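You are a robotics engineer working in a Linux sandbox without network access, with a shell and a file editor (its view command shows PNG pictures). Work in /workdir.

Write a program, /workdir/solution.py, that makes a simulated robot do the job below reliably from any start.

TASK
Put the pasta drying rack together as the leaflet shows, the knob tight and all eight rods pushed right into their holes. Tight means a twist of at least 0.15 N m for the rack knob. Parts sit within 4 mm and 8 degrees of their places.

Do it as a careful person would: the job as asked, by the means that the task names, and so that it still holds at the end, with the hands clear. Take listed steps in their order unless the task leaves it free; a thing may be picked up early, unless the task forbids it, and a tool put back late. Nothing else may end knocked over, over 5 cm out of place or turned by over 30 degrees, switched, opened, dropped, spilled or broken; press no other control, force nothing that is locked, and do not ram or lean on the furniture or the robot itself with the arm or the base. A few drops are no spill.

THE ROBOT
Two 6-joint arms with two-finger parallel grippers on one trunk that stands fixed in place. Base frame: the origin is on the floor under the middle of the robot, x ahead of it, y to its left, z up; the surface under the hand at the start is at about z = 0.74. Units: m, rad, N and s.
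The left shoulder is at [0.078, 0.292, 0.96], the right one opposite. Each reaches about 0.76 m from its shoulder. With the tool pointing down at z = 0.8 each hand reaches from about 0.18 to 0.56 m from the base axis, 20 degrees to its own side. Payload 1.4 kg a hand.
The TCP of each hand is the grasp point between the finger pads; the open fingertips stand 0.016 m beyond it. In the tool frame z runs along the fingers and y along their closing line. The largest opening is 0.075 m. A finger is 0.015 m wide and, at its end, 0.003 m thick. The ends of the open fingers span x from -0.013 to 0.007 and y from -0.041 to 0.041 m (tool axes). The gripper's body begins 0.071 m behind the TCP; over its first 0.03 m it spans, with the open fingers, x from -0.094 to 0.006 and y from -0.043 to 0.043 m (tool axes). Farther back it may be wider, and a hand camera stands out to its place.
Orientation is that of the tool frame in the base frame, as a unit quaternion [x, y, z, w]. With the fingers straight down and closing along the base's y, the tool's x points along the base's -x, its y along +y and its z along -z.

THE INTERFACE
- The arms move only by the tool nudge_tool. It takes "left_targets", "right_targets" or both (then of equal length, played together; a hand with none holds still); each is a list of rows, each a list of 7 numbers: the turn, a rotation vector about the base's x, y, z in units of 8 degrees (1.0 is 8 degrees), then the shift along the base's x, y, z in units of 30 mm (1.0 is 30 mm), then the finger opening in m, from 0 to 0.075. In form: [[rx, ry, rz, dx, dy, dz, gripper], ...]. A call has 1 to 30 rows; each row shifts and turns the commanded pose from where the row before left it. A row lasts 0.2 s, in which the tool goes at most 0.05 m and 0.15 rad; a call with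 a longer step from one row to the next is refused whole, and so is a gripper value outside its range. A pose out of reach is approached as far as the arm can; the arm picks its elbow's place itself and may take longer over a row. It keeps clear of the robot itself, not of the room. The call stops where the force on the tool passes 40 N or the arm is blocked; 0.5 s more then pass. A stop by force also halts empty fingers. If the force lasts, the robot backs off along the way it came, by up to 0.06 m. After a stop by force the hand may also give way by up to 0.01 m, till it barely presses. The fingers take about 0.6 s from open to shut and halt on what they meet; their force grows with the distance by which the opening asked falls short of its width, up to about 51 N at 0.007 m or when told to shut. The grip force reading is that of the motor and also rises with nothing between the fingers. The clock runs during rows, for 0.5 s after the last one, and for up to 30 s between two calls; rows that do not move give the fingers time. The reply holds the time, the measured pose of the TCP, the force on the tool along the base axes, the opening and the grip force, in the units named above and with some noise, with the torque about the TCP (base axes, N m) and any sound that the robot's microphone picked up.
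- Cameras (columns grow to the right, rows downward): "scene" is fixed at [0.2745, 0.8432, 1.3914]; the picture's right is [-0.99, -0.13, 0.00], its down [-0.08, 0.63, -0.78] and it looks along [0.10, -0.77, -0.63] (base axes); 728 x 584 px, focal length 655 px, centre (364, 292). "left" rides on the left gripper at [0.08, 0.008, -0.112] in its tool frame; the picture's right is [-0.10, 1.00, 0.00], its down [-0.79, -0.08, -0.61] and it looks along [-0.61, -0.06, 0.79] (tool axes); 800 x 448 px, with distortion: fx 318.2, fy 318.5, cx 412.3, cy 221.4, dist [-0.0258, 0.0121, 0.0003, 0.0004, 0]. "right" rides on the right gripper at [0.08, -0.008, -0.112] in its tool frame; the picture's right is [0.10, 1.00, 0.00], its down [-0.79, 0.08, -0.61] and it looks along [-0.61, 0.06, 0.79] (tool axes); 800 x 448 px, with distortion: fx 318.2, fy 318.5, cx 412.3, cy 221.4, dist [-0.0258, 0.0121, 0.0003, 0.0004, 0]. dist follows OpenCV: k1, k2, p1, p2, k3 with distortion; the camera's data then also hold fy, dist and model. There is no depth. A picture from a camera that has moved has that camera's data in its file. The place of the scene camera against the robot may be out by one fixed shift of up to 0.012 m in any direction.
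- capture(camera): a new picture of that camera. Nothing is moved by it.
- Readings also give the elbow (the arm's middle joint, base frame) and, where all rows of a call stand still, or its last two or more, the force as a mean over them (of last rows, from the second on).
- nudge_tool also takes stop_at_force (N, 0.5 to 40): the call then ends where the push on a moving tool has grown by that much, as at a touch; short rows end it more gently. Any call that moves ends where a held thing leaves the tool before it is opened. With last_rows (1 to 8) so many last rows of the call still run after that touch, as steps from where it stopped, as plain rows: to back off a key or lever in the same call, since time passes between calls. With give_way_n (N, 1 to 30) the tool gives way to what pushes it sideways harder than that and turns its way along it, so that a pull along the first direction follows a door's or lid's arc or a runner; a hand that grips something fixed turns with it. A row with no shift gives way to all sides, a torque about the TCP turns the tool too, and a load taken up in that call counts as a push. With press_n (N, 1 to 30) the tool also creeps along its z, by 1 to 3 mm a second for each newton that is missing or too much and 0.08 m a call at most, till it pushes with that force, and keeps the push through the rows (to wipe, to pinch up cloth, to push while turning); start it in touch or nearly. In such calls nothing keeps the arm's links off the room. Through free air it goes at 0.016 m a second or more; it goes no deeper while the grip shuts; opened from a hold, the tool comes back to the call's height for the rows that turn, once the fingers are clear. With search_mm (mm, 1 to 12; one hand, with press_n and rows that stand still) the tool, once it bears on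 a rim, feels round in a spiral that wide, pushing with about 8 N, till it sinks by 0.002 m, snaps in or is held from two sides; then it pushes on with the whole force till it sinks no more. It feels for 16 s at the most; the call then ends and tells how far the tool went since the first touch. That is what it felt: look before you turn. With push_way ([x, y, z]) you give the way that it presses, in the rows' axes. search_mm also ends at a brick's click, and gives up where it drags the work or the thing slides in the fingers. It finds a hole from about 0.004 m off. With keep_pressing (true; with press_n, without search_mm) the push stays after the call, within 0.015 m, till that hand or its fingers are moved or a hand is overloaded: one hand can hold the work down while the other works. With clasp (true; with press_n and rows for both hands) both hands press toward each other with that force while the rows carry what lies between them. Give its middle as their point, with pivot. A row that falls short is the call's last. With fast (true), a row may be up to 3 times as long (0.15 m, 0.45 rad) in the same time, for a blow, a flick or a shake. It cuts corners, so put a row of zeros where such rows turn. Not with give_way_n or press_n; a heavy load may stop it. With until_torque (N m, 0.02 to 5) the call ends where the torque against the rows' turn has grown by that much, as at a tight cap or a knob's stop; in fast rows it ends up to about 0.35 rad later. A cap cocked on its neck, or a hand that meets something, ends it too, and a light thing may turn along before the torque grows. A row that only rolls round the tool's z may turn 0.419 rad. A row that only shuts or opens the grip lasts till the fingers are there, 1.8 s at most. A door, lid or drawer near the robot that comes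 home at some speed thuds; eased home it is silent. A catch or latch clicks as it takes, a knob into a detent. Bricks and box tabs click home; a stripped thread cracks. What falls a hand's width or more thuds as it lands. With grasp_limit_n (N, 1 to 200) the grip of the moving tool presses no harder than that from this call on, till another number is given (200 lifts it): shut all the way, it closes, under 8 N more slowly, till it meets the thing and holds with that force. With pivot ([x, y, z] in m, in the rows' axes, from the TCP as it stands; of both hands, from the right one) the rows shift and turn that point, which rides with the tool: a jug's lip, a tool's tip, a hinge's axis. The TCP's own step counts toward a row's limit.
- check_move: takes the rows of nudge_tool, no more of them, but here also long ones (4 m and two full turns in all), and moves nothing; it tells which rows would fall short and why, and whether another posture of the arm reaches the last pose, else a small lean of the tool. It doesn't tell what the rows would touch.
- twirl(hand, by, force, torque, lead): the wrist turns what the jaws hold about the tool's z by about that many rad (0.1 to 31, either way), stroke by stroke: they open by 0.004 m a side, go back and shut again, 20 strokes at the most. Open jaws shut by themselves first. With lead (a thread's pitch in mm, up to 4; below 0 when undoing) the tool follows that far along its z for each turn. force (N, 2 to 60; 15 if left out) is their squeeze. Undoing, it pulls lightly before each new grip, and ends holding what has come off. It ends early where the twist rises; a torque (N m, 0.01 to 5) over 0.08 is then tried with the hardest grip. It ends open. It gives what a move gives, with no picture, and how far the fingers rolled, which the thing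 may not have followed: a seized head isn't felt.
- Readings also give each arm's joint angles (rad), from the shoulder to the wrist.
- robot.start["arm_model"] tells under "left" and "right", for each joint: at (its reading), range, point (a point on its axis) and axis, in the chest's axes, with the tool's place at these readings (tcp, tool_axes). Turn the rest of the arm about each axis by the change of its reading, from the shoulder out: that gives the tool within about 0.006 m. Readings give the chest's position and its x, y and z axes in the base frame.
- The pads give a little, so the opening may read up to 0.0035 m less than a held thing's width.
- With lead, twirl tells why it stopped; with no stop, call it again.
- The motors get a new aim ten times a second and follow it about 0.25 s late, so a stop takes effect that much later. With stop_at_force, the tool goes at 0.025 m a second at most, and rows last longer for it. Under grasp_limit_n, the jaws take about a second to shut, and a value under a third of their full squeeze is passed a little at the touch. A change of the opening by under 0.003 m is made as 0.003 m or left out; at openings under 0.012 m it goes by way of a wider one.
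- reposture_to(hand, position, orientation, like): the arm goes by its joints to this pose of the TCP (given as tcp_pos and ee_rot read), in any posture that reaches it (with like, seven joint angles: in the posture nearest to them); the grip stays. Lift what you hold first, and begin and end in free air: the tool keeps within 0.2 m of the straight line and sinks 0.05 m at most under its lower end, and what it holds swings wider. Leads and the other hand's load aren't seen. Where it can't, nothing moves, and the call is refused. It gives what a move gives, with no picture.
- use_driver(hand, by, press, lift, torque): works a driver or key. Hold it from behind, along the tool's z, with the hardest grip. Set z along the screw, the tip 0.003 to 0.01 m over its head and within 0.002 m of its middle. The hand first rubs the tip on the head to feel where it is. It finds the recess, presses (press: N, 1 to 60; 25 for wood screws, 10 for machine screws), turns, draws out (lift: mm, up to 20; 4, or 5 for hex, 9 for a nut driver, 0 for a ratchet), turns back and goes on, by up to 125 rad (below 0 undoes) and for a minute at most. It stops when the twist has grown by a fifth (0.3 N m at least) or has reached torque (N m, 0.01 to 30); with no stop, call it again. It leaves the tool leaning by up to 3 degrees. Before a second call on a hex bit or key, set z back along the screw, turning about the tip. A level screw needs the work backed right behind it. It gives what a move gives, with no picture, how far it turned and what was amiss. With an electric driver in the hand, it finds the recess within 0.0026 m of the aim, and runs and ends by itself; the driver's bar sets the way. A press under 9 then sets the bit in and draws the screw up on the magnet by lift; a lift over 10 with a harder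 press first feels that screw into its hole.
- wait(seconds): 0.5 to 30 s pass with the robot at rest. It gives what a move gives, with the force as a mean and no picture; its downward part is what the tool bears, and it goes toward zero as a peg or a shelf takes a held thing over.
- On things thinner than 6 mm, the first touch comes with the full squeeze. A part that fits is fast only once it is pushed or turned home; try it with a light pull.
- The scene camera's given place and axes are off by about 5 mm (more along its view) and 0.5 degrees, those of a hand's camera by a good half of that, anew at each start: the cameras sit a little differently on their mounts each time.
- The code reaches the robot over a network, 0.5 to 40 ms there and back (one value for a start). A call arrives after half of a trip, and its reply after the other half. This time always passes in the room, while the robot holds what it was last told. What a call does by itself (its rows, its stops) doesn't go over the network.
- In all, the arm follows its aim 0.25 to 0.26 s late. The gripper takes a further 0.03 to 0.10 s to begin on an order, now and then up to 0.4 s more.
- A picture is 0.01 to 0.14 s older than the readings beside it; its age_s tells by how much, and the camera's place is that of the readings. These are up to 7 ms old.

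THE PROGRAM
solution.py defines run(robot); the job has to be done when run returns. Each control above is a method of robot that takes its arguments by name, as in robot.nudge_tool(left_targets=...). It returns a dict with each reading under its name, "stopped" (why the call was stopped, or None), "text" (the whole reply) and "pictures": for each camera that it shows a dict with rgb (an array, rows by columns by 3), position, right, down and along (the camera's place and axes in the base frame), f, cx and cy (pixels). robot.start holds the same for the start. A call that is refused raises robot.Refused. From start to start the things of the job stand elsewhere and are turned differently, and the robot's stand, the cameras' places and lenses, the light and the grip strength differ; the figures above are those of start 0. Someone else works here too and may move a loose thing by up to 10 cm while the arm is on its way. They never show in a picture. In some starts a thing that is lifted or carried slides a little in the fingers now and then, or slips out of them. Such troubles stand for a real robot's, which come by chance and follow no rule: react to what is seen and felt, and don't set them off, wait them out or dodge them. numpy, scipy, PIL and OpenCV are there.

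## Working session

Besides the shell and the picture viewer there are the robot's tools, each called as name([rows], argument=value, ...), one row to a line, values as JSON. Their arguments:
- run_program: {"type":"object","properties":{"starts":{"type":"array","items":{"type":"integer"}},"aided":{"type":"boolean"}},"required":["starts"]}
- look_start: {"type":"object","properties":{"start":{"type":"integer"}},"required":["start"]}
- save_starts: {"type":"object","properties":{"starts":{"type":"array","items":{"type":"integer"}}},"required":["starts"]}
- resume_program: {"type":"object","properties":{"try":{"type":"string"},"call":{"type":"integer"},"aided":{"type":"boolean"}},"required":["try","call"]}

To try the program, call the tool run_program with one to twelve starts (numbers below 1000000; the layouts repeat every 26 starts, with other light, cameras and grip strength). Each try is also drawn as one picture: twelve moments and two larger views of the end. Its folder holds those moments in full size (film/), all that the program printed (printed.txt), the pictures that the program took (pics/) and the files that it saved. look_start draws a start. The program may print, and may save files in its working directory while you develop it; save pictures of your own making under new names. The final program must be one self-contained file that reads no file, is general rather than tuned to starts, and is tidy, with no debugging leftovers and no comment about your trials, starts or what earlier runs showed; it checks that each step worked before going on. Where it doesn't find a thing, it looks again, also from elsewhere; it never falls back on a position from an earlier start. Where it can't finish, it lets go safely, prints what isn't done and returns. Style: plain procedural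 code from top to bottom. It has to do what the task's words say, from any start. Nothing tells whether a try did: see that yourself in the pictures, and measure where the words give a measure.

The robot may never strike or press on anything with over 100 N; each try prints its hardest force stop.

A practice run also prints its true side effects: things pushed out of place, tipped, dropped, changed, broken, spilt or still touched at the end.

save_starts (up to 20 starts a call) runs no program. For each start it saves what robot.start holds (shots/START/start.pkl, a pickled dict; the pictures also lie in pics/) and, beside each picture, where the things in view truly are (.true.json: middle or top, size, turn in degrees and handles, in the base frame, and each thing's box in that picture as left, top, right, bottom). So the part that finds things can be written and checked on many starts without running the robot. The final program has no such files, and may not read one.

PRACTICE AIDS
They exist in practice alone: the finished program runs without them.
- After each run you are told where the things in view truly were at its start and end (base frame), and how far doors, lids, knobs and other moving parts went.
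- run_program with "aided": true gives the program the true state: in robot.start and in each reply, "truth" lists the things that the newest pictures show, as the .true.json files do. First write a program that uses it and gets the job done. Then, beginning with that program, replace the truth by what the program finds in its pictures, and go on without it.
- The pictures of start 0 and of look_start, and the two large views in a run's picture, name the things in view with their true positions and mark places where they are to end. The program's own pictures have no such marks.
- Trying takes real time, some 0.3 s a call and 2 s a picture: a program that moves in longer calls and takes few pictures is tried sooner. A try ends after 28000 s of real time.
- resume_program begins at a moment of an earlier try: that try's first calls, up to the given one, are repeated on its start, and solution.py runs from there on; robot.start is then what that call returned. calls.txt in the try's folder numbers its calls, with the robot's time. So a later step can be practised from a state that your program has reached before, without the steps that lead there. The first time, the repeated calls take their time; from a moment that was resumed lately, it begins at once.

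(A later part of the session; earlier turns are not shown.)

run_program(starts=[119,120,121,122,124,125,131,132,133,135,139,149])

```text
start 119: the program ran to its end; ended at 938 s after 665 calls; force stops 0; side effects: none; picture: runs/049_start119/film.png
truly, at the start (base frame, m): lower foot bar middle [0.605, 0.135, 0.754], turned 91.0 degrees; upper foot bar middle [0.439, 0.11, 0.754], turned 89.0 degrees; rack post middle [0.529, 0.311, 0.753], turned -90.0 degrees; red hub middle [0.61, -0.177, 0.752], turned -115.0 degrees; white spacer middle [0.691, 0.167, 0.757], turned 135.0 degrees; green hub middle [0.53, -0.039, 0.752], turned -70.0 degrees; drying rod middle [0.421, 0.469, 0.759], turned -112.0 degrees; drying rod middle [0.46, 0.454, 0.759], turned -112.0 degrees; drying rod middle [0.5, 0.438, 0.759], turned -112.0 degrees; drying rod middle [0.539, 0.422, 0.759], turned -112.0 degrees; drying rod middle [0.374, -0.213, 0.759], turned -113.0 degrees; drying rod middle [0.413, -0.229, 0.759], turned -113.0 degrees; drying rod middle [0.452, -0.246, 0.759], turned -113.0 degrees; drying rod middle [0.491, -0.262, 0.759], turned -113.0 degrees; rack knob middle [0.723, -0.114, 0.756], turned 63.0 degrees; rod rest middle [0.432, -0.237, 0.75], turned -113.0 degrees
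truly, at the end (base frame, m): lower foot bar middle [0.417, 0.019, 0.754], turned -44.0 degrees; upper foot bar middle [0.417, 0.019, 0.754], turned -133.0 degrees; rack post middle [0.417, 0.019, 0.876], turned -44.0 degrees; red hub middle [0.417, 0.019, 0.93], turned -45.0 degrees; white spacer middle [0.417, 0.019, 0.959], turned -135.0 degrees; green hub middle [0.417, 0.02, 0.988], turned 0.0 degrees; drying rod middle [0.359, -0.037, 0.926], turned -136.0 degrees; drying rod middle [0.474, -0.039, 0.926], turned -47.0 degrees; drying rod middle [0.498, 0.018, 0.984], turned -1.0 degrees; drying rod middle [0.417, 0.101, 0.985], turned 90.0 degrees; drying rod middle [0.474, 0.077, 0.926], turned 46.0 degrees; drying rod middle [0.359, 0.076, 0.926], turned 136.0 degrees; drying rod middle [0.336, 0.023, 0.984], turned 177.0 degrees; drying rod middle [0.417, -0.061, 0.985], turned -91.0 degrees; rack knob middle [0.417, 0.019, 1.016], turned 129.0 degrees; rod rest middle [0.479, 0.446, 0.75], turned -112.0 degrees
[664] The rack is together, its knob tight and its eight rods home.

start 120: the program ran to its end; ended at 840 s after 572 calls; force stops 0; side effects: none; picture: runs/049_start120/film.png
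truly, at the start (base frame, m): lower foot bar middle [0.593, 0.043, 0.754], turned 102.0 degrees; upper foot bar middle [0.485, 0.029, 0.754], turned -77.0 degrees; rack post middle [0.412, 0.236, 0.753], turned -85.0 degrees; red hub middle [0.36, -0.18, 0.752], turned 100.0 degrees; white spacer middle [0.516, -0.193, 0.757], turned 5.0 degrees; green hub middle [0.654, -0.308, 0.752], turned -74.0 degrees; drying rod middle [0.384, 0.341, 0.759], turned -56.0 degrees; drying rod middle [0.419, 0.365, 0.759], turned -56.0 degrees; drying rod middle [0.454, 0.389, 0.759], turned -56.0 degrees; drying rod middle [0.489, 0.412, 0.759], turned -56.0 degrees; drying rod middle [0.346, -0.379, 0.759], turned -73.0 degrees; drying rod middle [0.386, -0.366, 0.759], turned -73.0 degrees; drying rod middle [0.427, -0.354, 0.759], turned -73.0 degrees; drying rod middle [0.468, -0.342, 0.759], turned -73.0 degrees; rack knob middle [0.516, -0.129, 0.756], turned -74.0 degrees; rod rest middle [0.436, 0.377, 0.75], turned -56.0 degrees
truly, at the end (base frame, m): lower foot bar middle [0.361, 0.005, 0.754], turned -134.0 degrees; upper foot bar middle [0.361, 0.005, 0.754], turned 136.0 degrees; rack post middle [0.361, 0.005, 0.876], turned -45.0 degrees; red hub middle [0.361, 0.006, 0.93], turned 135.0 degrees; white spacer middle [0.361, 0.005, 0.959], turned 135.0 degrees; green hub middle [0.361, 0.005, 0.988], turned 0.0 degrees; drying rod middle [0.303, -0.051, 0.926], turned 44.0 degrees; drying rod middle [0.417, -0.053, 0.926], turned 133.0 degrees; drying rod middle [0.442, 0.003, 0.984], turned 177.0 degrees; drying rod middle [0.362, 0.086, 0.984], turned -91.0 degrees; drying rod middle [0.419, 0.063, 0.926], turned -135.0 degrees; drying rod middle [0.304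, 0.063, 0.926], turned -45.0 degrees; drying rod middle [0.28, 0.003, 0.984], turned 2.0 degrees; drying rod middle [0.361, -0.075, 0.984], turned 90.0 degrees; rack knob middle [0.361, 0.005, 1.016], turned -2.0 degrees; rod rest middle [0.406, -0.36, 0.75], turned -72.0 degrees
[61] Setback: the rack post is not where it was
[571] The rack is together, its knob tight and its eight rods home.

start 121: the program ran to its end; ended at 905 s after 627 calls; force stops 0; side effects: none; picture: runs/049_start121/film.png
truly, at the start (base frame, m): lower foot bar middle [0.443, -0.143, 0.754], turned -164.0 degrees; upper foot bar middle [0.276, -0.059, 0.754], turned 91.0 degrees; rack post middle [0.461, 0.118, 0.753], turned -80.0 degrees; red hub middle [0.335, -0.281, 0.752], turned -11.0 degrees; white spacer middle [0.592, -0.363, 0.757], turned -1.0 degrees; green hub middle [0.402, -0.029, 0.752], turned -64.0 degrees; drying rod middle [0.424, 0.301, 0.759], turned -104.0 degrees; drying rod middle [0.465, 0.291, 0.759], turned -104.0 degrees; drying rod middle [0.506, 0.28, 0.759], turned -104.0 degrees; drying rod middle [0.547, 0.27, 0.759], turned -104.0 degrees; drying rod middle [0.355, -0.426, 0.759], turned -105.0 degrees; drying rod middle [0.396, -0.437, 0.759], turned -105.0 degrees; drying rod middle [0.437, -0.448, 0.759], turned -105.0 degrees; drying rod middle [0.477, -0.46, 0.759], turned -105.0 degrees; rack knob middle [0.563, -0.25, 0.756], turned 68.0 degrees; rod rest middle [0.416, -0.443, 0.75], turned -105.0 degrees
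truly, at the end (base frame, m): lower foot bar middle [0.417, -0.012, 0.754], turned -42.0 degrees; upper foot bar middle [0.417, -0.012, 0.754], turned -132.0 degrees; rack post middle [0.417, -0.012, 0.876], turned -43.0 degrees; red hub middle [0.417, -0.012, 0.93], turned 48.0 degrees; white spacer middle [0.417, -0.012, 0.959], turned 137.0 degrees; green hub middle [0.417, -0.012, 0.988], turned 2.0 degrees; drying rod middle [0.36, -0.071, 0.926], turned -134.0 degrees; drying rod middle [0.475, -0.068, 0.926], turned -45.0 degrees; drying rod middle [0.498, -0.013, 0.984], turned -2.0 degrees; drying rod middle [0.415, 0.069, 0.985], turned 91.0 degrees; drying rod middle [0.473, 0.047, 0.926], turned -135.0 degrees; drying rod middle [0.357, 0.043, 0.926], turned -43.0 degrees; drying rod middle [0.335, -0.011, 0.984], turned -1.0 degrees; drying rod middle [0.417, -0.093, 0.984], turned 90.0 degrees; rack knob middle [0.417, -0.012, 1.016], turned 129.0 degrees; rod rest middle [0.413, -0.442, 0.75], turned -105.0 degrees
[500] Setback: the drying rod 2 is not where it was
[626] The rack is together, its knob tight and its eight rods home.

start 122: the program ran to its end; ended at 857 s after 585 calls; force stops 0; side effects: none; picture: runs/049_start122/film.png
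truly, at the start (base frame, m): lower foot bar middle [0.458, -0.119, 0.754], turned -97.0 degrees; upper foot bar middle [0.324, -0.029, 0.754], turned 78.0 degrees; rack post middle [0.475, 0.14, 0.753], turned -84.0 degrees; red hub middle [0.365, -0.268, 0.752], turned -111.0 degrees; white spacer middle [0.594, 0.046, 0.757], turned 154.0 degrees; green hub middle [0.57, -0.115, 0.752], turned -177.0 degrees; drying rod middle [0.339, 0.276, 0.759], turned -97.0 degrees; drying rod middle [0.381, 0.271, 0.759], turned -97.0 degrees; drying rod middle [0.424, 0.266, 0.759], turned -97.0 degrees; drying rod middle [0.465, 0.261, 0.759], turned -97.0 degrees; drying rod middle [0.336, -0.402, 0.759], turned -127.0 degrees; drying rod middle [0.37, -0.427, 0.759], turned -127.0 degrees; drying rod middle [0.404, -0.452, 0.759], turned -127.0 degrees; drying rod middle [0.438, -0.477, 0.759], turned -127.0 degrees; rack knob middle [0.639, -0.073, 0.756], turned 83.0 degrees; rod rest middle [0.387, -0.44, 0.75], turned -127.0 degrees
truly, at the end (base frame, m): lower foot bar middle [0.397, -0.004, 0.754], turned -43.0 degrees; upper foot bar middle [0.397, -0.004, 0.754], turned 47.0 degrees; rack post middle [0.397, -0.004, 0.876], turned -44.0 degrees; red hub middle [0.397, -0.004, 0.93], turned 46.0 degrees; white spacer middle [0.397, -0.004, 0.959], turned -134.0 degrees; green hub middle [0.397, -0.004, 0.988], turned -90.0 degrees; drying rod middle [0.477, -0.004, 0.984], turned 0.0 degrees; drying rod middle [0.339, -0.061, 0.926], turned -136.0 degrees; drying rod middle [0.453, -0.063, 0.926], turned -47.0 degrees; drying rod middle [0.396, 0.077, 0.984], turned 90.0 degrees; drying rod middle [0.452, 0.055, 0.926], turned 48.0 degrees; drying rod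 middle [0.338, 0.051, 0.926], turned 137.0 degrees; drying rod middle [0.316, -0.007, 0.984], turned -178.0 degrees; drying rod middle [0.396, -0.085, 0.985], turned -90.0 degrees; rack knob middle [0.397, -0.004, 1.016], turned 149.0 degrees; rod rest middle [0.386, -0.439, 0.75], turned -127.0 degrees
[129] Setback: a move was stopped: stopped in row 5 (right hand): the held thing left the tool; the commanded pose is now the measured one
[584] The rack is together, its knob tight and its eight rods home.

start 124: the program ran to its end; ended at 862 s after 580 calls; force stops 0; side effects: none; picture: runs/049_start124/film.png
truly, at the start (base frame, m): lower foot bar middle [0.665, -0.015, 0.754], turned 112.0 degrees; upper foot bar middle [0.462, 0.018, 0.754], turned -27.0 degrees; rack post middle [0.478, 0.21, 0.753], turned -93.0 degrees; red hub middle [0.39, -0.151, 0.752], turned 152.0 degrees; white spacer middle [0.328, -0.239, 0.757], turned -63.0 degrees; green hub middle [0.541, -0.134, 0.752], turned 30.0 degrees; drying rod middle [0.423, 0.378, 0.759], turned -115.0 degrees; drying rod middle [0.461, 0.36, 0.759], turned -115.0 degrees; drying rod middle [0.5, 0.341, 0.759], turned -115.0 degrees; drying rod middle [0.538, 0.323, 0.759], turned -115.0 degrees; drying rod middle [0.438, -0.272, 0.759], turned -127.0 degrees; drying rod middle [0.472, -0.298, 0.759], turned -127.0 degrees; drying rod middle [0.506, -0.324, 0.759], turned -127.0 degrees; drying rod middle [0.539, -0.349, 0.759], turned -127.0 degrees; rack knob middle [0.691, -0.218, 0.756], turned 159.0 degrees; rod rest middle [0.489, -0.311, 0.75], turned -127.0 degrees
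truly, at the end (base frame, m): lower foot bar middle [0.422, 0.008, 0.754], turned -43.0 degrees; upper foot bar middle [0.423, 0.008, 0.754], turned 48.0 degrees; rack post middle [0.423, 0.008, 0.876], turned -43.0 degrees; red hub middle [0.422, 0.008, 0.93], turned -133.0 degrees; white spacer middle [0.422, 0.008, 0.959], turned 47.0 degrees; green hub middle [0.422, 0.008, 0.988], turned 92.0 degrees; drying rod middle [0.365, -0.049, 0.926], turned -136.0 degrees; drying rod middle [0.479, -0.049, 0.926], turned -46.0 degrees; drying rod middle [0.503, 0.01, 0.984], turned 1.0 degrees; drying rod middle [0.42, 0.089, 0.984], turned 92.0 degrees; drying rod middle [0.478, 0.067, 0.926], turned 46.0 degrees; drying rod middle [0.363, 0.063, 0.926], turned 137.0 degrees; drying rod middle [0.341, 0.005, 0.984], turned -177.0 degrees; drying rod middle [0.425, -0.072, 0.984], turned -88.0 degrees; rack knob middle [0.423, 0.008, 1.016], turned -120.0 degrees; rod rest middle [0.48, 0.35, 0.75], turned -115.0 degrees
[221] Setback: the rack knob is not where it was
[579] The rack is together, its knob tight and its eight rods home.

start 125: the program ran to its end; ended at 852 s after 580 calls; force stops 0; side effects: none; picture: runs/049_start125/film.png
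truly, at the start (base frame, m): lower foot bar middle [0.559, 0.014, 0.754], turned -90.0 degrees; upper foot bar middle [0.407, 0.003, 0.754], turned 64.0 degrees; rack post middle [0.454, 0.198, 0.753], turned -105.0 degrees; red hub middle [0.357, -0.196, 0.752], turned -24.0 degrees; white spacer middle [0.66, 0.084, 0.757], turned -107.0 degrees; green hub middle [0.7, -0.081, 0.752], turned 46.0 degrees; drying rod middle [0.473, 0.38, 0.759], turned -75.0 degrees; drying rod middle [0.513, 0.39, 0.759], turned -75.0 degrees; drying rod middle [0.555, 0.401, 0.759], turned -75.0 degrees; drying rod middle [0.595, 0.412, 0.759], turned -75.0 degrees; drying rod middle [0.465, -0.252, 0.759], turned -122.0 degrees; drying rod middle [0.501, -0.275, 0.759], turned -122.0 degrees; drying rod middle [0.537, -0.298, 0.759], turned -122.0 degrees; drying rod middle [0.572, -0.32, 0.759], turned -122.0 degrees; rack knob middle [0.674, -0.178, 0.756], turned 117.0 degrees; rod rest middle [0.519, -0.286, 0.75], turned -122.0 degrees
truly, at the end (base frame, m): lower foot bar middle [0.431, 0.014, 0.754], turned -43.0 degrees; upper foot bar middle [0.431, 0.014, 0.754], turned -133.0 degrees; rack post middle [0.431, 0.014, 0.876], turned -45.0 degrees; red hub middle [0.431, 0.014, 0.93], turned 45.0 degrees; white spacer middle [0.431, 0.014, 0.959], turned -45.0 degrees; green hub middle [0.431, 0.014, 0.988], turned 90.0 degrees; drying rod middle [0.374, -0.044, 0.926], turned 46.0 degrees; drying rod middle [0.487, -0.044, 0.926], turned 134.0 degrees; drying rod middle [0.512, 0.012, 0.984], turned 178.0 degrees; drying rod middle [0.431, 0.095, 0.984], turned -90.0 degrees; drying rod middle [0.487, 0.071, 0.926], turned 46.0 degrees; drying rod middle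 [0.373, 0.07, 0.926], turned 136.0 degrees; drying rod middle [0.35, 0.013, 0.984], turned 180.0 degrees; drying rod middle [0.43, -0.067, 0.984], turned -91.0 degrees; rack knob middle [0.431, 0.014, 1.016], turned -159.0 degrees; rod rest middle [0.531, 0.395, 0.75], turned -75.0 degrees
[579] The rack is together, its knob tight and its eight rods home.

start 131: the program ran to its end; ended at 918 s after 645 calls; force stops 0; side effects: none; picture: runs/049_start131/film.png
truly, at the start (base frame, m): lower foot bar middle [0.412, 0.089, 0.754], turned 94.0 degrees; upper foot bar middle [0.327, 0.03, 0.754], turned -90.0 degrees; rack post middle [0.388, 0.266, 0.753], turned -91.0 degrees; red hub middle [0.292, -0.14, 0.752], turned 172.0 degrees; white spacer middle [0.505, -0.027, 0.757], turned 60.0 degrees; green hub middle [0.548, -0.142, 0.752], turned -143.0 degrees; drying rod middle [0.299, 0.436, 0.759], turned -124.0 degrees; drying rod middle [0.334, 0.412, 0.759], turned -124.0 degrees; drying rod middle [0.369, 0.388, 0.759], turned -124.0 degrees; drying rod middle [0.404, 0.364, 0.759], turned -124.0 degrees; drying rod middle [0.29, -0.281, 0.759], turned -94.0 degrees; drying rod middle [0.332, -0.284, 0.759], turned -94.0 degrees; drying rod middle [0.375, -0.286, 0.759], turned -94.0 degrees; drying rod middle [0.417, -0.289, 0.759], turned -94.0 degrees; rack knob middle [0.641, -0.115, 0.756], turned 172.0 degrees; rod rest middle [0.353, -0.285, 0.75], turned -94.0 degrees
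truly, at the end (base frame, m): lower foot bar middle [0.386, 0.008, 0.754], turned 136.0 degrees; upper foot bar middle [0.386, 0.008, 0.754], turned 46.0 degrees; rack post middle [0.386, 0.008, 0.876], turned -45.0 degrees; red hub middle [0.386, 0.008, 0.93], turned 45.0 degrees; white spacer middle [0.386, 0.008, 0.959], turned 135.0 degrees; green hub middle [0.386, 0.008, 0.988], turned -90.0 degrees; drying rod middle [0.326, -0.047, 0.926], turned -139.0 degrees; drying rod middle [0.44, -0.052, 0.926], turned -49.0 degrees; drying rod middle [0.466, 0.009, 0.984], turned 1.0 degrees; drying rod middle [0.386, 0.089, 0.985], turned 90.0 degrees; drying rod middle [0.305, 0.006, 0.984], turned -178.0 degrees; drying rod middle [0.328, 0.065, 0.926], turned 136.0 degrees; drying rod middle [0.444, 0.065, 0.926], turned 44.0 degrees; drying rod middle [0.385, -0.073, 0.985], turned -90.0 degrees; rack knob middle [0.386, 0.008, 1.016], turned -124.0 degrees; rod rest middle [0.35, 0.401, 0.75], turned -125.0 degrees
[140] Setback: a move was stopped: stopped in row 5 (left hand): the held thing left the tool; the commanded pose is now the measured one
[644] The rack is together, its knob tight and its eight rods home.

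start 132: the program ran to its end; ended at 849 s after 575 calls; force stops 0; side effects: none; picture: runs/049_start132/film.png
truly, at the start (base frame, m): lower foot bar middle [0.445, 0.007, 0.754], turned 61.0 degrees; upper foot bar middle [0.32, -0.129, 0.754], turned -96.0 degrees; rack post middle [0.488, 0.188, 0.753], turned -96.0 degrees; red hub middle [0.597, -0.168, 0.752], turned -103.0 degrees; white spacer middle [0.4, -0.234, 0.757], turned 22.0 degrees; green hub middle [0.586, -0.06, 0.752], turned -176.0 degrees; drying rod middle [0.346, 0.4, 0.759], turned -112.0 degrees; drying rod middle [0.385, 0.384, 0.759], turned -112.0 degrees; drying rod middle [0.424, 0.368, 0.759], turned -112.0 degrees; drying rod middle [0.463, 0.352, 0.759], turned -112.0 degrees; drying rod middle [0.357, -0.386, 0.759], turned -77.0 degrees; drying rod middle [0.398, -0.376, 0.759], turned -77.0 degrees; drying rod middle [0.44, -0.367, 0.759], turned -77.0 degrees; drying rod middle [0.481, -0.357, 0.759], turned -77.0 degrees; rack knob middle [0.645, -0.238, 0.756], turned 5.0 degrees; rod rest middle [0.419, -0.371, 0.75], turned -77.0 degrees
truly, at the end (base frame, m): lower foot bar middle [0.418, 0.003, 0.754], turned 46.0 degrees; upper foot bar middle [0.418, 0.003, 0.754], turned -43.0 degrees; rack post middle [0.418, 0.003, 0.876], turned -44.0 degrees; red hub middle [0.419, 0.004, 0.93], turned 46.0 degrees; white spacer middle [0.419, 0.003, 0.959], turned 136.0 degrees; green hub middle [0.419, 0.004, 0.988], turned -90.0 degrees; drying rod middle [0.36, -0.053, 0.926], turned -137.0 degrees; drying rod middle [0.474, -0.055, 0.926], turned -47.0 degrees; drying rod middle [0.499, 0.001, 0.984], turned -2.0 degrees; drying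 rod middle [0.418, 0.084, 0.984], turned 90.0 degrees; drying rod middle [0.473, 0.063, 0.926], turned -132.0 degrees; drying rod middle [0.359, 0.059, 0.926], turned -43.0 degrees; drying rod middle [0.338, 0.001, 0.984], turned 3.0 degrees; drying rod middle [0.419, -0.077, 0.985], turned 90.0 degrees; rack knob middle [0.418, 0.003, 1.016], turned 94.0 degrees; rod rest middle [0.402, 0.377, 0.75], turned -113.0 degrees
[574] The rack is together, its knob tight and its eight rods home.

start 133: the program ran to its end; ended at 878 s after 585 calls; force stops 0; side effects: none; picture: runs/049_start133/film.png
truly, at the start (base frame, m): lower foot bar middle [0.5, 0.038, 0.754], turned -6.0 degrees; upper foot bar middle [0.325, -0.072, 0.754], turned 82.0 degrees; rack post middle [0.536, 0.122, 0.753], turned -95.0 degrees; red hub middle [0.468, -0.213, 0.752], turned -93.0 degrees; white spacer middle [0.695, -0.236, 0.757], turned 167.0 degrees; green hub middle [0.613, -0.061, 0.752], turned -156.0 degrees; drying rod middle [0.39, 0.345, 0.759], turned -100.0 degrees; drying rod middle [0.431, 0.337, 0.759], turned -100.0 degrees; drying rod middle [0.473, 0.33, 0.759], turned -100.0 degrees; drying rod middle [0.515, 0.323, 0.759], turned -100.0 degrees; drying rod middle [0.434, -0.408, 0.759], turned -122.0 degrees; drying rod middle [0.47, -0.43, 0.759], turned -122.0 degrees; drying rod middle [0.506, -0.453, 0.759], turned -122.0 degrees; drying rod middle [0.542, -0.475, 0.759], turned -122.0 degrees; rack knob middle [0.538, -0.243, 0.756], turned -18.0 degrees; rod rest middle [0.488, -0.441, 0.75], turned -122.0 degrees
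truly, at the end (base frame, m): lower foot bar middle [0.427, 0.025, 0.754], turned 137.0 degrees; upper foot bar middle [0.427, 0.025, 0.754], turned 47.0 degrees; rack post middle [0.427, 0.025, 0.876], turned -44.0 degrees; red hub middle [0.427, 0.025, 0.93], turned 46.0 degrees; white spacer middle [0.427, 0.025, 0.959], turned -45.0 degrees; green hub middle [0.427, 0.025, 0.988], turned -90.0 degrees; drying rod middle [0.368, -0.031, 0.926], turned -137.0 degrees; drying rod middle [0.483, -0.034, 0.926], turned -47.0 degrees; drying rod middle [0.508, 0.028, 0.984], turned 3.0 degrees; drying rod middle [0.427, 0.106, 0.985], turned 90.0 degrees; drying rod middle [0.485, 0.082, 0.926], turned 45.0 degrees; drying rod middle [0.368, 0.08, 0.926], turned 137.0 degrees; drying rod middle [0.346, 0.026, 0.984], turned 179.0 degrees; drying rod middle [0.427, -0.056, 0.984], turned -90.0 degrees; rack knob middle [0.427, 0.025, 1.016], turned 68.0 degrees; rod rest middle [0.448, 0.334, 0.75], turned -100.0 degrees
[130] Setback: the red hub is not where it was
[584] The rack is together, its knob tight and its eight rods home.

start 135: the program ran to its end; ended at 928 s after 640 calls; force stops 0; side effects: none; picture: runs/049_start135/film.png
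truly, at the start (base frame, m): lower foot bar middle [0.491, -0.12, 0.754], turned 92.0 degrees; upper foot bar middle [0.405, -0.113, 0.754], turned -94.0 degrees; rack post middle [0.513, 0.175, 0.753], turned -101.0 degrees; red hub middle [0.573, 0.038, 0.752], turned 134.0 degrees; white spacer middle [0.571, -0.115, 0.757], turned -55.0 degrees; green hub middle [0.752, -0.314, 0.752], turned -91.0 degrees; drying rod middle [0.503, 0.368, 0.759], turned -125.0 degrees; drying rod middle [0.538, 0.343, 0.759], turned -125.0 degrees; drying rod middle [0.573, 0.319, 0.759], turned -125.0 degrees; drying rod middle [0.607, 0.294, 0.759], turned -125.0 degrees; drying rod middle [0.366, -0.428, 0.759], turned -93.0 degrees; drying rod middle [0.407, -0.43, 0.759], turned -93.0 degrees; drying rod middle [0.45, -0.432, 0.759], turned -93.0 degrees; drying rod middle [0.492, -0.434, 0.759], turned -93.0 degrees; rack knob middle [0.554, -0.348, 0.756], turned 5.0 degrees; rod rest middle [0.429, -0.431, 0.75], turned -93.0 degrees
truly, at the end (base frame, m): lower foot bar middle [0.427, 0.022, 0.754], turned 137.0 degrees; upper foot bar middle [0.427, 0.022, 0.754], turned -133.0 degrees; rack post middle [0.427, 0.022, 0.876], turned -44.0 degrees; red hub middle [0.427, 0.022, 0.93], turned -134.0 degrees; white spacer middle [0.427, 0.022, 0.959], turned 46.0 degrees; green hub middle [0.427, 0.022, 0.988], turned 1.0 degrees; drying rod middle [0.37, -0.036, 0.926], turned -135.0 degrees; drying rod middle [0.483, -0.036, 0.926], turned -47.0 degrees; drying rod middle [0.508, 0.026, 0.984], turned 3.0 degrees; drying rod middle [0.426, 0.103, 0.985], turned 91.0 degrees; drying rod middle [0.481, 0.083, 0.926], turned -131.0 degrees; drying rod middle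 [0.367, 0.077, 0.926], turned -42.0 degrees; drying rod middle [0.346, 0.022, 0.984], turned 0.0 degrees; drying rod middle [0.428, -0.058, 0.985], turned 91.0 degrees; rack knob middle [0.427, 0.022, 1.016], turned 101.0 degrees; rod rest middle [0.43, -0.431, 0.75], turned -93.0 degrees
[44] Setback: a move was stopped: stopped in row 4 (right hand): the held thing left the tool; the commanded pose is now the measured one
[639] The rack is together, its knob tight and its eight rods home.

start 139: the program ran to its end; ended at 1023 s after 689 calls; force stops 0; side effects: none; picture: runs/049_start139/film.png
truly, at the start (base frame, m): lower foot bar middle [0.37, -0.069, 0.754], turned 95.0 degrees; upper foot bar middle [0.5, -0.058, 0.754], turned -81.0 degrees; rack post middle [0.462, 0.11, 0.753], turned -91.0 degrees; red hub middle [0.395, -0.318, 0.752], turned -85.0 degrees; white spacer middle [0.703, -0.057, 0.757], turned 160.0 degrees; green hub middle [0.626, -0.214, 0.752], turned -157.0 degrees; drying rod middle [0.468, 0.246, 0.759], turned -70.0 degrees; drying rod middle [0.507, 0.26, 0.759], turned -70.0 degrees; drying rod middle [0.548, 0.274, 0.759], turned -70.0 degrees; drying rod middle [0.587, 0.288, 0.759], turned -70.0 degrees; drying rod middle [0.409, -0.513, 0.759], turned -56.0 degrees; drying rod middle [0.444, -0.489, 0.759], turned -56.0 degrees; drying rod middle [0.48, -0.465, 0.759], turned -56.0 degrees; drying rod middle [0.514, -0.442, 0.759], turned -56.0 degrees; rack knob middle [0.644, -0.321, 0.756], turned 136.0 degrees; rod rest middle [0.527, 0.267, 0.75], turned -70.0 degrees
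truly, at the end (base frame, m): lower foot bar middle [0.414, -0.014, 0.754], turned 137.0 degrees; upper foot bar middle [0.414, -0.014, 0.754], turned -133.0 degrees; rack post middle [0.414, -0.014, 0.876], turned -43.0 degrees; red hub middle [0.413, -0.014, 0.93], turned 48.0 degrees; white spacer middle [0.413, -0.014, 0.959], turned -43.0 degrees; green hub middle [0.413, -0.014, 0.988], turned -88.0 degrees; drying rod middle [0.357, -0.072, 0.926], turned 46.0 degrees; drying rod middle [0.473, -0.069, 0.926], turned 137.0 degrees; drying rod middle [0.494, -0.013, 0.984], turned 180.0 degrees; drying rod middle [0.409, 0.067, 0.985], turned -87.0 degrees; drying rod middle [0.469, 0.046, 0.926], turned -133.0 degrees; drying rod middle [0.352, 0.04, 0.926], turned -40.0 degrees; drying rod middle [0.333, -0.02, 0.984], turned 5.0 degrees; drying rod middle [0.417, -0.094, 0.985], turned 93.0 degrees; rack knob middle [0.414, -0.014, 1.016], turned -141.0 degrees; rod rest middle [0.458, -0.479, 0.75], turned -57.0 degrees
[111] Setback: a move was stopped: stopped in row 4 (left hand): the held thing left the tool; the commanded pose is now the measured one
[642] Setback: a rod is not in its hole
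[688] The rack is together, its knob tight and its eight rods home.

start 149: the program ran to its end; ended at 958 s after 632 calls; force stops 0; side effects: none; picture: runs/049_start149/film.png
truly, at the start (base frame, m): lower foot bar middle [0.549, -0.093, 0.754], turned 81.0 degrees; upper foot bar middle [0.451, -0.161, 0.754], turned 88.0 degrees; rack post middle [0.581, 0.138, 0.753], turned -86.0 degrees; red hub middle [0.618, -0.286, 0.752], turned 136.0 degrees; white spacer middle [0.786, -0.263, 0.757], turned 11.0 degrees; green hub middle [0.738, -0.4, 0.752], turned 8.0 degrees; drying rod middle [0.418, 0.249, 0.759], turned -73.0 degrees; drying rod middle [0.458, 0.261, 0.759], turned -73.0 degrees; drying rod middle [0.499, 0.273, 0.759], turned -73.0 degrees; drying rod middle [0.54, 0.286, 0.759], turned -73.0 degrees; drying rod middle [0.439, -0.48, 0.759], turned -75.0 degrees; drying rod middle [0.48, -0.469, 0.759], turned -75.0 degrees; drying rod middle [0.521, -0.458, 0.759], turned -75.0 degrees; drying rod middle [0.561, -0.447, 0.759], turned -75.0 degrees; rack knob middle [0.656, -0.127, 0.756], turned 34.0 degrees; rod rest middle [0.479, 0.267, 0.75], turned -73.0 degrees
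truly, at the end (base frame, m): lower foot bar middle [0.422, 0.017, 0.754], turned 136.0 degrees; upper foot bar middle [0.422, 0.017, 0.754], turned 46.0 degrees; rack post middle [0.422, 0.017, 0.876], turned -45.0 degrees; red hub middle [0.422, 0.018, 0.93], turned -45.0 degrees; white spacer middle [0.422, 0.017, 0.959], turned -135.0 degrees; green hub middle [0.422, 0.017, 0.988], turned 90.0 degrees; drying rod middle [0.364, -0.038, 0.926], turned 43.0 degrees; drying rod middle [0.478, -0.042, 0.926], turned 133.0 degrees; drying rod middle [0.503, 0.015, 0.984], turned 177.0 degrees; drying rod middle [0.423, 0.098, 0.985], turned -90.0 degrees; drying rod middle [0.479, 0.076, 0.926], turned -134.0 degrees; drying rod middle [0.364, 0.073, 0.926], turned -43.0 degrees; drying rod middle [0.341, 0.016, 0.984], turned 1.0 degrees; drying rod middle [0.422, -0.063, 0.985], turned 90.0 degrees; rack knob middle [0.422, 0.017, 1.016], turned 100.0 degrees; rod rest middle [0.503, -0.463, 0.75], turned -75.0 degrees
[631] The rack is together, its knob tight and its eight rods home.
```

```bash
cd /workdir; ls; cat build.sh; wc -l src/*.py; grep -n "not in its hole" -B40 -A25 runs/049_start139/log.txt | cut -c1-220 | head -150
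```

```text
__pycache__
build.sh
mont.py
old
pics
runs
shots
solution.py
src
src_047
start0
tmp
#!/bin/bash
# build.sh            final program
# build.sh dev [ck]   with logging, optionally resuming from a checkpoint
cd /workdir/src; cat head.py kin.py shapes.py vision.py belief.py finding.py motion.py looking.py handling.py task.py > ../solution.py
if [ "$1" = dev ]; then cat dev.py >> ../solution.py; echo "RESUME = '${2:+/workdir/runs/$2}'" >> ../solution.py; [ -n "$3" ] && cat $3.py >> ../solution.py; fi
python3 -m py_compile ../solution.py && wc -l ../solution.py
   461 src/belief.py
   168 src/dev.py
   200 src/finding.py
   466 src/handling.py
    12 src/head.py
   162 src/kin.py
   127 src/looking.py
   329 src/motion.py
   159 src/shapes.py
   636 src/task.py
   147 src/vision.py
    14 src/x1.py
     8 src/x2.py
    31 src/x3.py
    16 src/x4.py
    18 src/x5.py
  2954 total
640-[604 887s|2175]   search_in_hand (np.False_, '[-22.    0.1  16. ] [ -0.  -69.4   0.1]')
641-[605 887s|2178]   see left r1 0.23/0.0 GR 0.69/0.4 PO 0.83/0.4 LO 0.77/0.6 UP 0.77/0.6 r8 0.60/0.1 r7 0.58/0.6 r6 0.00/0.8 | r1 [ -0.7  -0.5 -25. ]
642-[605 887s|2179]   search_in_hand (np.False_, '[-22.    0.1  16. ] [ -0.  -69.4   0.1]')
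643-[605 887s|2179]   sight_tip r1 0.83 [ -5.1  -2.3 -25.5]
644-[606 895s|2189]   move right miss [ 1.1 -2.4  2.6] F[4.5, 2.2, 2.1] M-0.02 w8.5 | r1 [ -5.1  -2.7 -25.3] r5 [  3.2   2.  -27.4]
645-[607 895s|2190]   see right r5 0.87/0.2 GR 0.88/0.6 PO 0.81/0.7 r4 0.63/0.2 r3 0.62/0.7 r6 0.26/0.5 | r1 [ -4.9  -2.4 -25.4] r5 [  3.4   2.5 -26.9]
646-[608 895s|2192]   see right r5 0.88/0.1 GR 0.87/0.4 PO 0.81/0.4 LO 0.94/0.5 UP 0.97/0.5 r4 0.63/0.2 r3 0.63/0.4 r6 0.00/0.3 | r1 [ -4.8  -2.4 -25.6] r5 [  3.6   2.5 -26.6]
647-[608 895s|2192]   sight_tip r5 0.97 [  4.2   2.7 -27.4]
648-[609 898s|2195]   move left miss [ 1.7  0.8 -0.7] F[-2.6, 0.8, -1.3] M0.01 w8.4 right miss [ 0.4 -0.9 -1.1] F[-1.7, -1.7, -1.0] M0.03 w8.5 | r1 [-1.1 -2.  -7.9] r5 [-1.1  0.4 -7.9]
649-[610 898s|2196]   see left r1 0.21/0.0 GR 0.76/0.9 PO 0.82/0.6 LO 0.76/0.4 UP 0.84/0.4 r8 0.75/0.6 r7 0.44/0.5 r6 0.41/1.3 | r1 [-1.  -1.2 -7.2] r5 [-1.1  0.3 -8.5]
650-[610 898s|2197]   search_in_hand (np.False_, '[-20.4  -0.1  18.3] [  0.1 -68.    0.2]')
651-[610 898s|2197]   sight_tip r1 0.84 [-1.1 -1.8 -7.3]
652-[611 898s|2200]   see right r5 0.91/0.1 GR 0.91/0.1 PO 0.83/0.5 LO 0.95/0.8 UP 0.96/0.8 r4 0.67/0.4 r3 0.81/0.4 r6 0.08/0.3 | r1 [-1.  -1.7 -7.7] r5 [-1.4  0.3 -8.3]
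653-[611 898s|2200]   sight_tip r5 0.96 [-1.4  0.9 -8.8]
654-[612 900s|2203]   move left miss [1.  0.  0.3] F[-1.6, 1.0, -1.7] M0.02 w8.4 right miss [ 0.  -0.6 -0.8] F[-0.8, -1.0, -0.1] M0.03 w8.5 | r1 [ 0.  -1.  -5.3] r5 [-0.9  0.2 -5.7]
655-[613 901s|2205]   move left miss [0.2 0.1 0.2] F[-2.9, 0.4, -1.8] M0.01 w8.4 right miss [-0.3  0.2 -0.6] F[-0.8, -0.8, 0.2] M0.02 w8.5 | r1 [ 0.4 -0.  -4.6] r5 [-0.7 -0.4 -4.5]
656-[614 901s|2206]   see left r1 0.19/0.0 PO 0.82/0.1 LO 0.79/0.0 UP 0.95/0.1 r8 0.76/0.1 r7 0.42/0.1 r6 0.39/0.1 | r1 [ 0.4 -0.  -4.5] r5 [-0.7 -0.4 -4.5]
657-[614 901s|2207]   search_in_hand (np.False_, '[-20.4  -0.1  18.3] [  0.1 -68.    0.2]')
658-[614 901s|2207]   sight_tip r1 0.95 [ 0.4 -0.5 -4.6]
659-[615 901s|2210]   see right r5 0.86/0.1 PO 0.81/0.3 LO 0.98/0.4 UP 0.94/0.4 r4 0.58/0.3 r3 0.83/0.3 r6 0.65/4.0 | r1 [ 0.6 -1.1 -5. ] r5 [-0.6 -1.8 -4.2]
660-[615 901s|2210]   sight_tip r5 0.98 [-0.9 -0.2 -4.8]
661-[616 904s|2213]   move left miss [-0.3 -0.2 -0.3] F[-1.7, 0.5, -2.0] M-0.02 w8.4 right miss [-0.7  0.6 -0.8] F[-0.5, -1.5, -0.5] M-0.04 w8.5 | r1 [-0.3  0.4 -4.7] r5 [-0.7 -0.2 -3.9]
662-[617 904s|2214]   move left miss [-0.   0.1  0.2] F[0.3, -0.3, 0.3] M0.00 w8.4 right miss [-0.6  1.7  0.1] F[1.3, 0.3, 1.8] M-0.05 w8.5 | r1 [-0.1  0.  -4.8] r5 [-0.  -1.1 -3.3]
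663-[618 906s|2216]   move left miss [-0.7 -0.   0. ] F[-2.3, 1.4, -2.2] M-0.03 w8.4 right miss [-0.6 -3.3 -0.5] F[-2.1, -1.9, -1.7] M0.06 w8.5 | r1 [0.3 0.9 4. ] r5 [-0.1 -0.7  0.7]
664-[619 907s|2219]   move left miss [ 0.6  2.2 -0.5] F[-2.2, 1.5, -1.5] M-0.02 w8.4 right miss [-0.4 -0.6  0.3] F[-0.4, -1.5, -0.8] M-0.02 w8.5 | r1 [-0.9 -1.   7.7] r5 [ 0.4 -0.5  9.4]
665-[620 908s|2222]   move left miss [ 2.  -4.2  1. ] F[1.0, 0.5, -0.1] M0.02 w8.4 right miss [-1.1  3.4 -0. ] F[-1.6, -2.0, -0.4] M0.03 w8.5 | r1 [ 2.3 -1.3 13. ] r5 [ 0.6 -1.6 13.9]
666-[621 909s|2226]   move left miss [ 4.  -1.1  1.6] F[3.6, 3.8, 1.1] M0.07 w8.4 right miss [-2.   4.7 -0.4] F[-5.4, -4.5, -1.9] M0.03 w8.5 | r1 [ 1.8 -4.5 15.2] r5 [ 0.6 -3.  19.6]
667-[622 910s|2229]   move left miss [4.7 1.3 2.2] F[0.2, 6.7, 1.7] M0.10 w8.4 right miss [-0.2  2.7 -0. ] F[0.0, -5.0, 1.5] M0.02 w8.5 | r1 [ 2.8 -6.6 15. ] r5 [ 0.9 -0.4 23.4]
668-[623 912s|2233]   move left miss [ 5.6 -1.1  6.2] F[1.9, 6.3, 5.2] M0.12 w8.4 right miss [2.1 2.4 0.3] F[-1.3, -9.3, 0.4] M-0.02 w8.5 | r1 [ 7.6 -6.8 17.3] r5 [ 1.3  2.5 26.9]
669-[624 913s|2236]   move left miss [ 4.  -4.6 11.3] F[1.2, 4.9, 6.4] M0.17 w8.4 right miss [4.  1.1 0.8] F[2.2, -8.5, 2.2] M-0.03 w8.5 | r1 [14.  -4.5 23.2] r5 [ 1.9  5.1 29. ]
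670-[625 914s|2240]   move left miss [ 0.7 -0.7 11.7] F[-2.3, 4.2, 1.5] M0.01 w8.4 right miss [ 3.9 -3.   2. ] F[4.6, -1.5, 1.1] M-0.11 w8.5 | r1 [13.3 -1.4 25. ] r5 [ 2.2  4.8 26.9]
671-[626 915s|2242] TEXT nudge_tool heard: thud
672-[628 916s|2245]   see left r1 0.15/4.9 RE 0.91/0.6 GR 0.75/0.7 PO 0.79/0.7 KN 0.93/0.8 r7 0.81/3.4 r6 0.90/4.3 | 
673-[629 916s|2247]   see right r5 0.76/5.1 RE 0.89/2.3 GR 0.86/2.4 PO 0.78/2.5 KN 0.94/2.1 r4 0.85/2.0 r6 0.85/2.2 | 
674-[630 916s|2248]   see scene GR 0.94/0.3 r6 0.84/0.2 r5 0.84/0.3 r4 0.86/0.3 | 
675-[633 925s|2256]   see left r1 0.13/0.9 RE 0.76/1.1 GR 0.69/1.0 r7 0.83/1.0 r6 0.85/0.7 KN 0.92/0.9 | 
676-[636 933s|2264]   see right r1 0.48/0.8 RE 0.84/0.5 GR 0.89/0.7 r6 0.91/0.5 KN 0.87/0.3 SP 0.76/0.4 | 
677-[639 944s|2276]   see left r1 0.35/0.3 RE 0.92/0.5 GR 0.89/0.3 r6 0.86/0.4 KN 0.69/0.4 SP 0.73/0.4 | 
678-[642 953s|2288]   see right r1 0.36/0.5 RE 0.93/0.2 GR 0.83/0.2 r6 0.84/0.2 KN 0.98/0.2 SP 0.80/0.2 | 
679-[642 953s|2288] FORGET r1
680:[642 953s|2288] PRINT Setback: a rod is not in its hole
681-[642 953s|2288] AT check_rods < push_pair < work_on_rods < next_step < next_step < work
682-[642 953s|2288] GET_CLEAR
683-[643 953s|2289]   see left LO 0.94/1.8 UP 0.87/1.8 r8 0.75/2.4 | 
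684-[643 953s|2289]   see left  | 
685-[643 953s|2292]   enter r1 [400.6 110.9 745. ] [-76.   64.7  76. ]
686-[643 953s|2292]   see left r1 0.77/0.3 | 
687-[644 953s|2297]   see right RE 0.81/3.4 SP 0.81/3.5 GR 0.93/3.6 KN 0.98/3.6 r2 0.47/3.1 r3 0.44/3.3 r5 0.94/4.3 r6 0.84/4.1 r8 0.92/2.8 | 
688-[644 953s|2297]   see right  | 
689-[644 953s|2297] STEP
690-[645 953s|2298]   see scene LO 0.97/0.5 UP 0.96/0.5 GR 0.82/0.6 KN 0.84/0.6 r1 0.89/0.3 r2 0.55/0.7 r3 0.91/0.6 r5 0.91/0.5 r8 0.87/0.7 | 
691-[645 953s|2298]   see scene  | 
692-[645 953s|2299] PICK r1 
693-[646 963s|2305] TAKE_HOLD left r1 [-14.2   0.  -27.4] [ 0. 70.  0.]
694-[648 967s|2311]   see left r1 0.92/0.7 PO 0.83/0.6 LO 0.91/0.6 UP 0.92/0.6 | 
695-[651 970s|2314]   grip left 8.4
696-[653 972s|2317]   see left r1 0.86/0.3 LO 0.94/0.3 UP 0.93/0.3 | 
697-[653 972s|2317] STEP
698-[654 972s|2319]   see scene LO 0.86/0.3 UP 0.96/0.3 PO 0.80/0.4 RE 0.95/0.5 GR 0.89/0.5 KN 0.89/0.6 r2 0.50/0.8 r3 0.91/0.5 r4 0.84/0.3 r5 0.91/0.2 r6 0.81/0.5 r7 0.79/0.7 r8 0.83/0.8 | 
699-[654 972s|2319]   see scene  | 
700-[654 972s|2319] PUSH_PAIR
701-[655 976s|2325]   move left miss [-0.3  1.  -0.8] F[-0.5, 0.3, -1.5] M0.01 w8.4 | r1 [ -1.3   0.3 -26. ]
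702-[656 976s|2327]   see left r1 0.86/0.1 GR 0.00/0.6 PO 0.82/0.6 r7 0.52/0.8 r8 0.64/1.2 r6 0.57/0.3 | r1 [ -1.1   1.  -26.6]
703-[657 976s|2329]   see left r1 0.86/0.1 GR 0.34/0.1 PO 0.83/0.5 LO 0.77/1.0 UP 0.87/1.0 r7 0.59/0.3 r8 0.52/0.6 r6 0.53/0.5 | r1 [ -1.3   0.7 -26.7]
704-[657 976s|2329]   sight_tip r1 0.87 [  1.    1.8 -27.1]
705-[657 976s|2329] RETAKE_ROD right ('green hub', 2)
```

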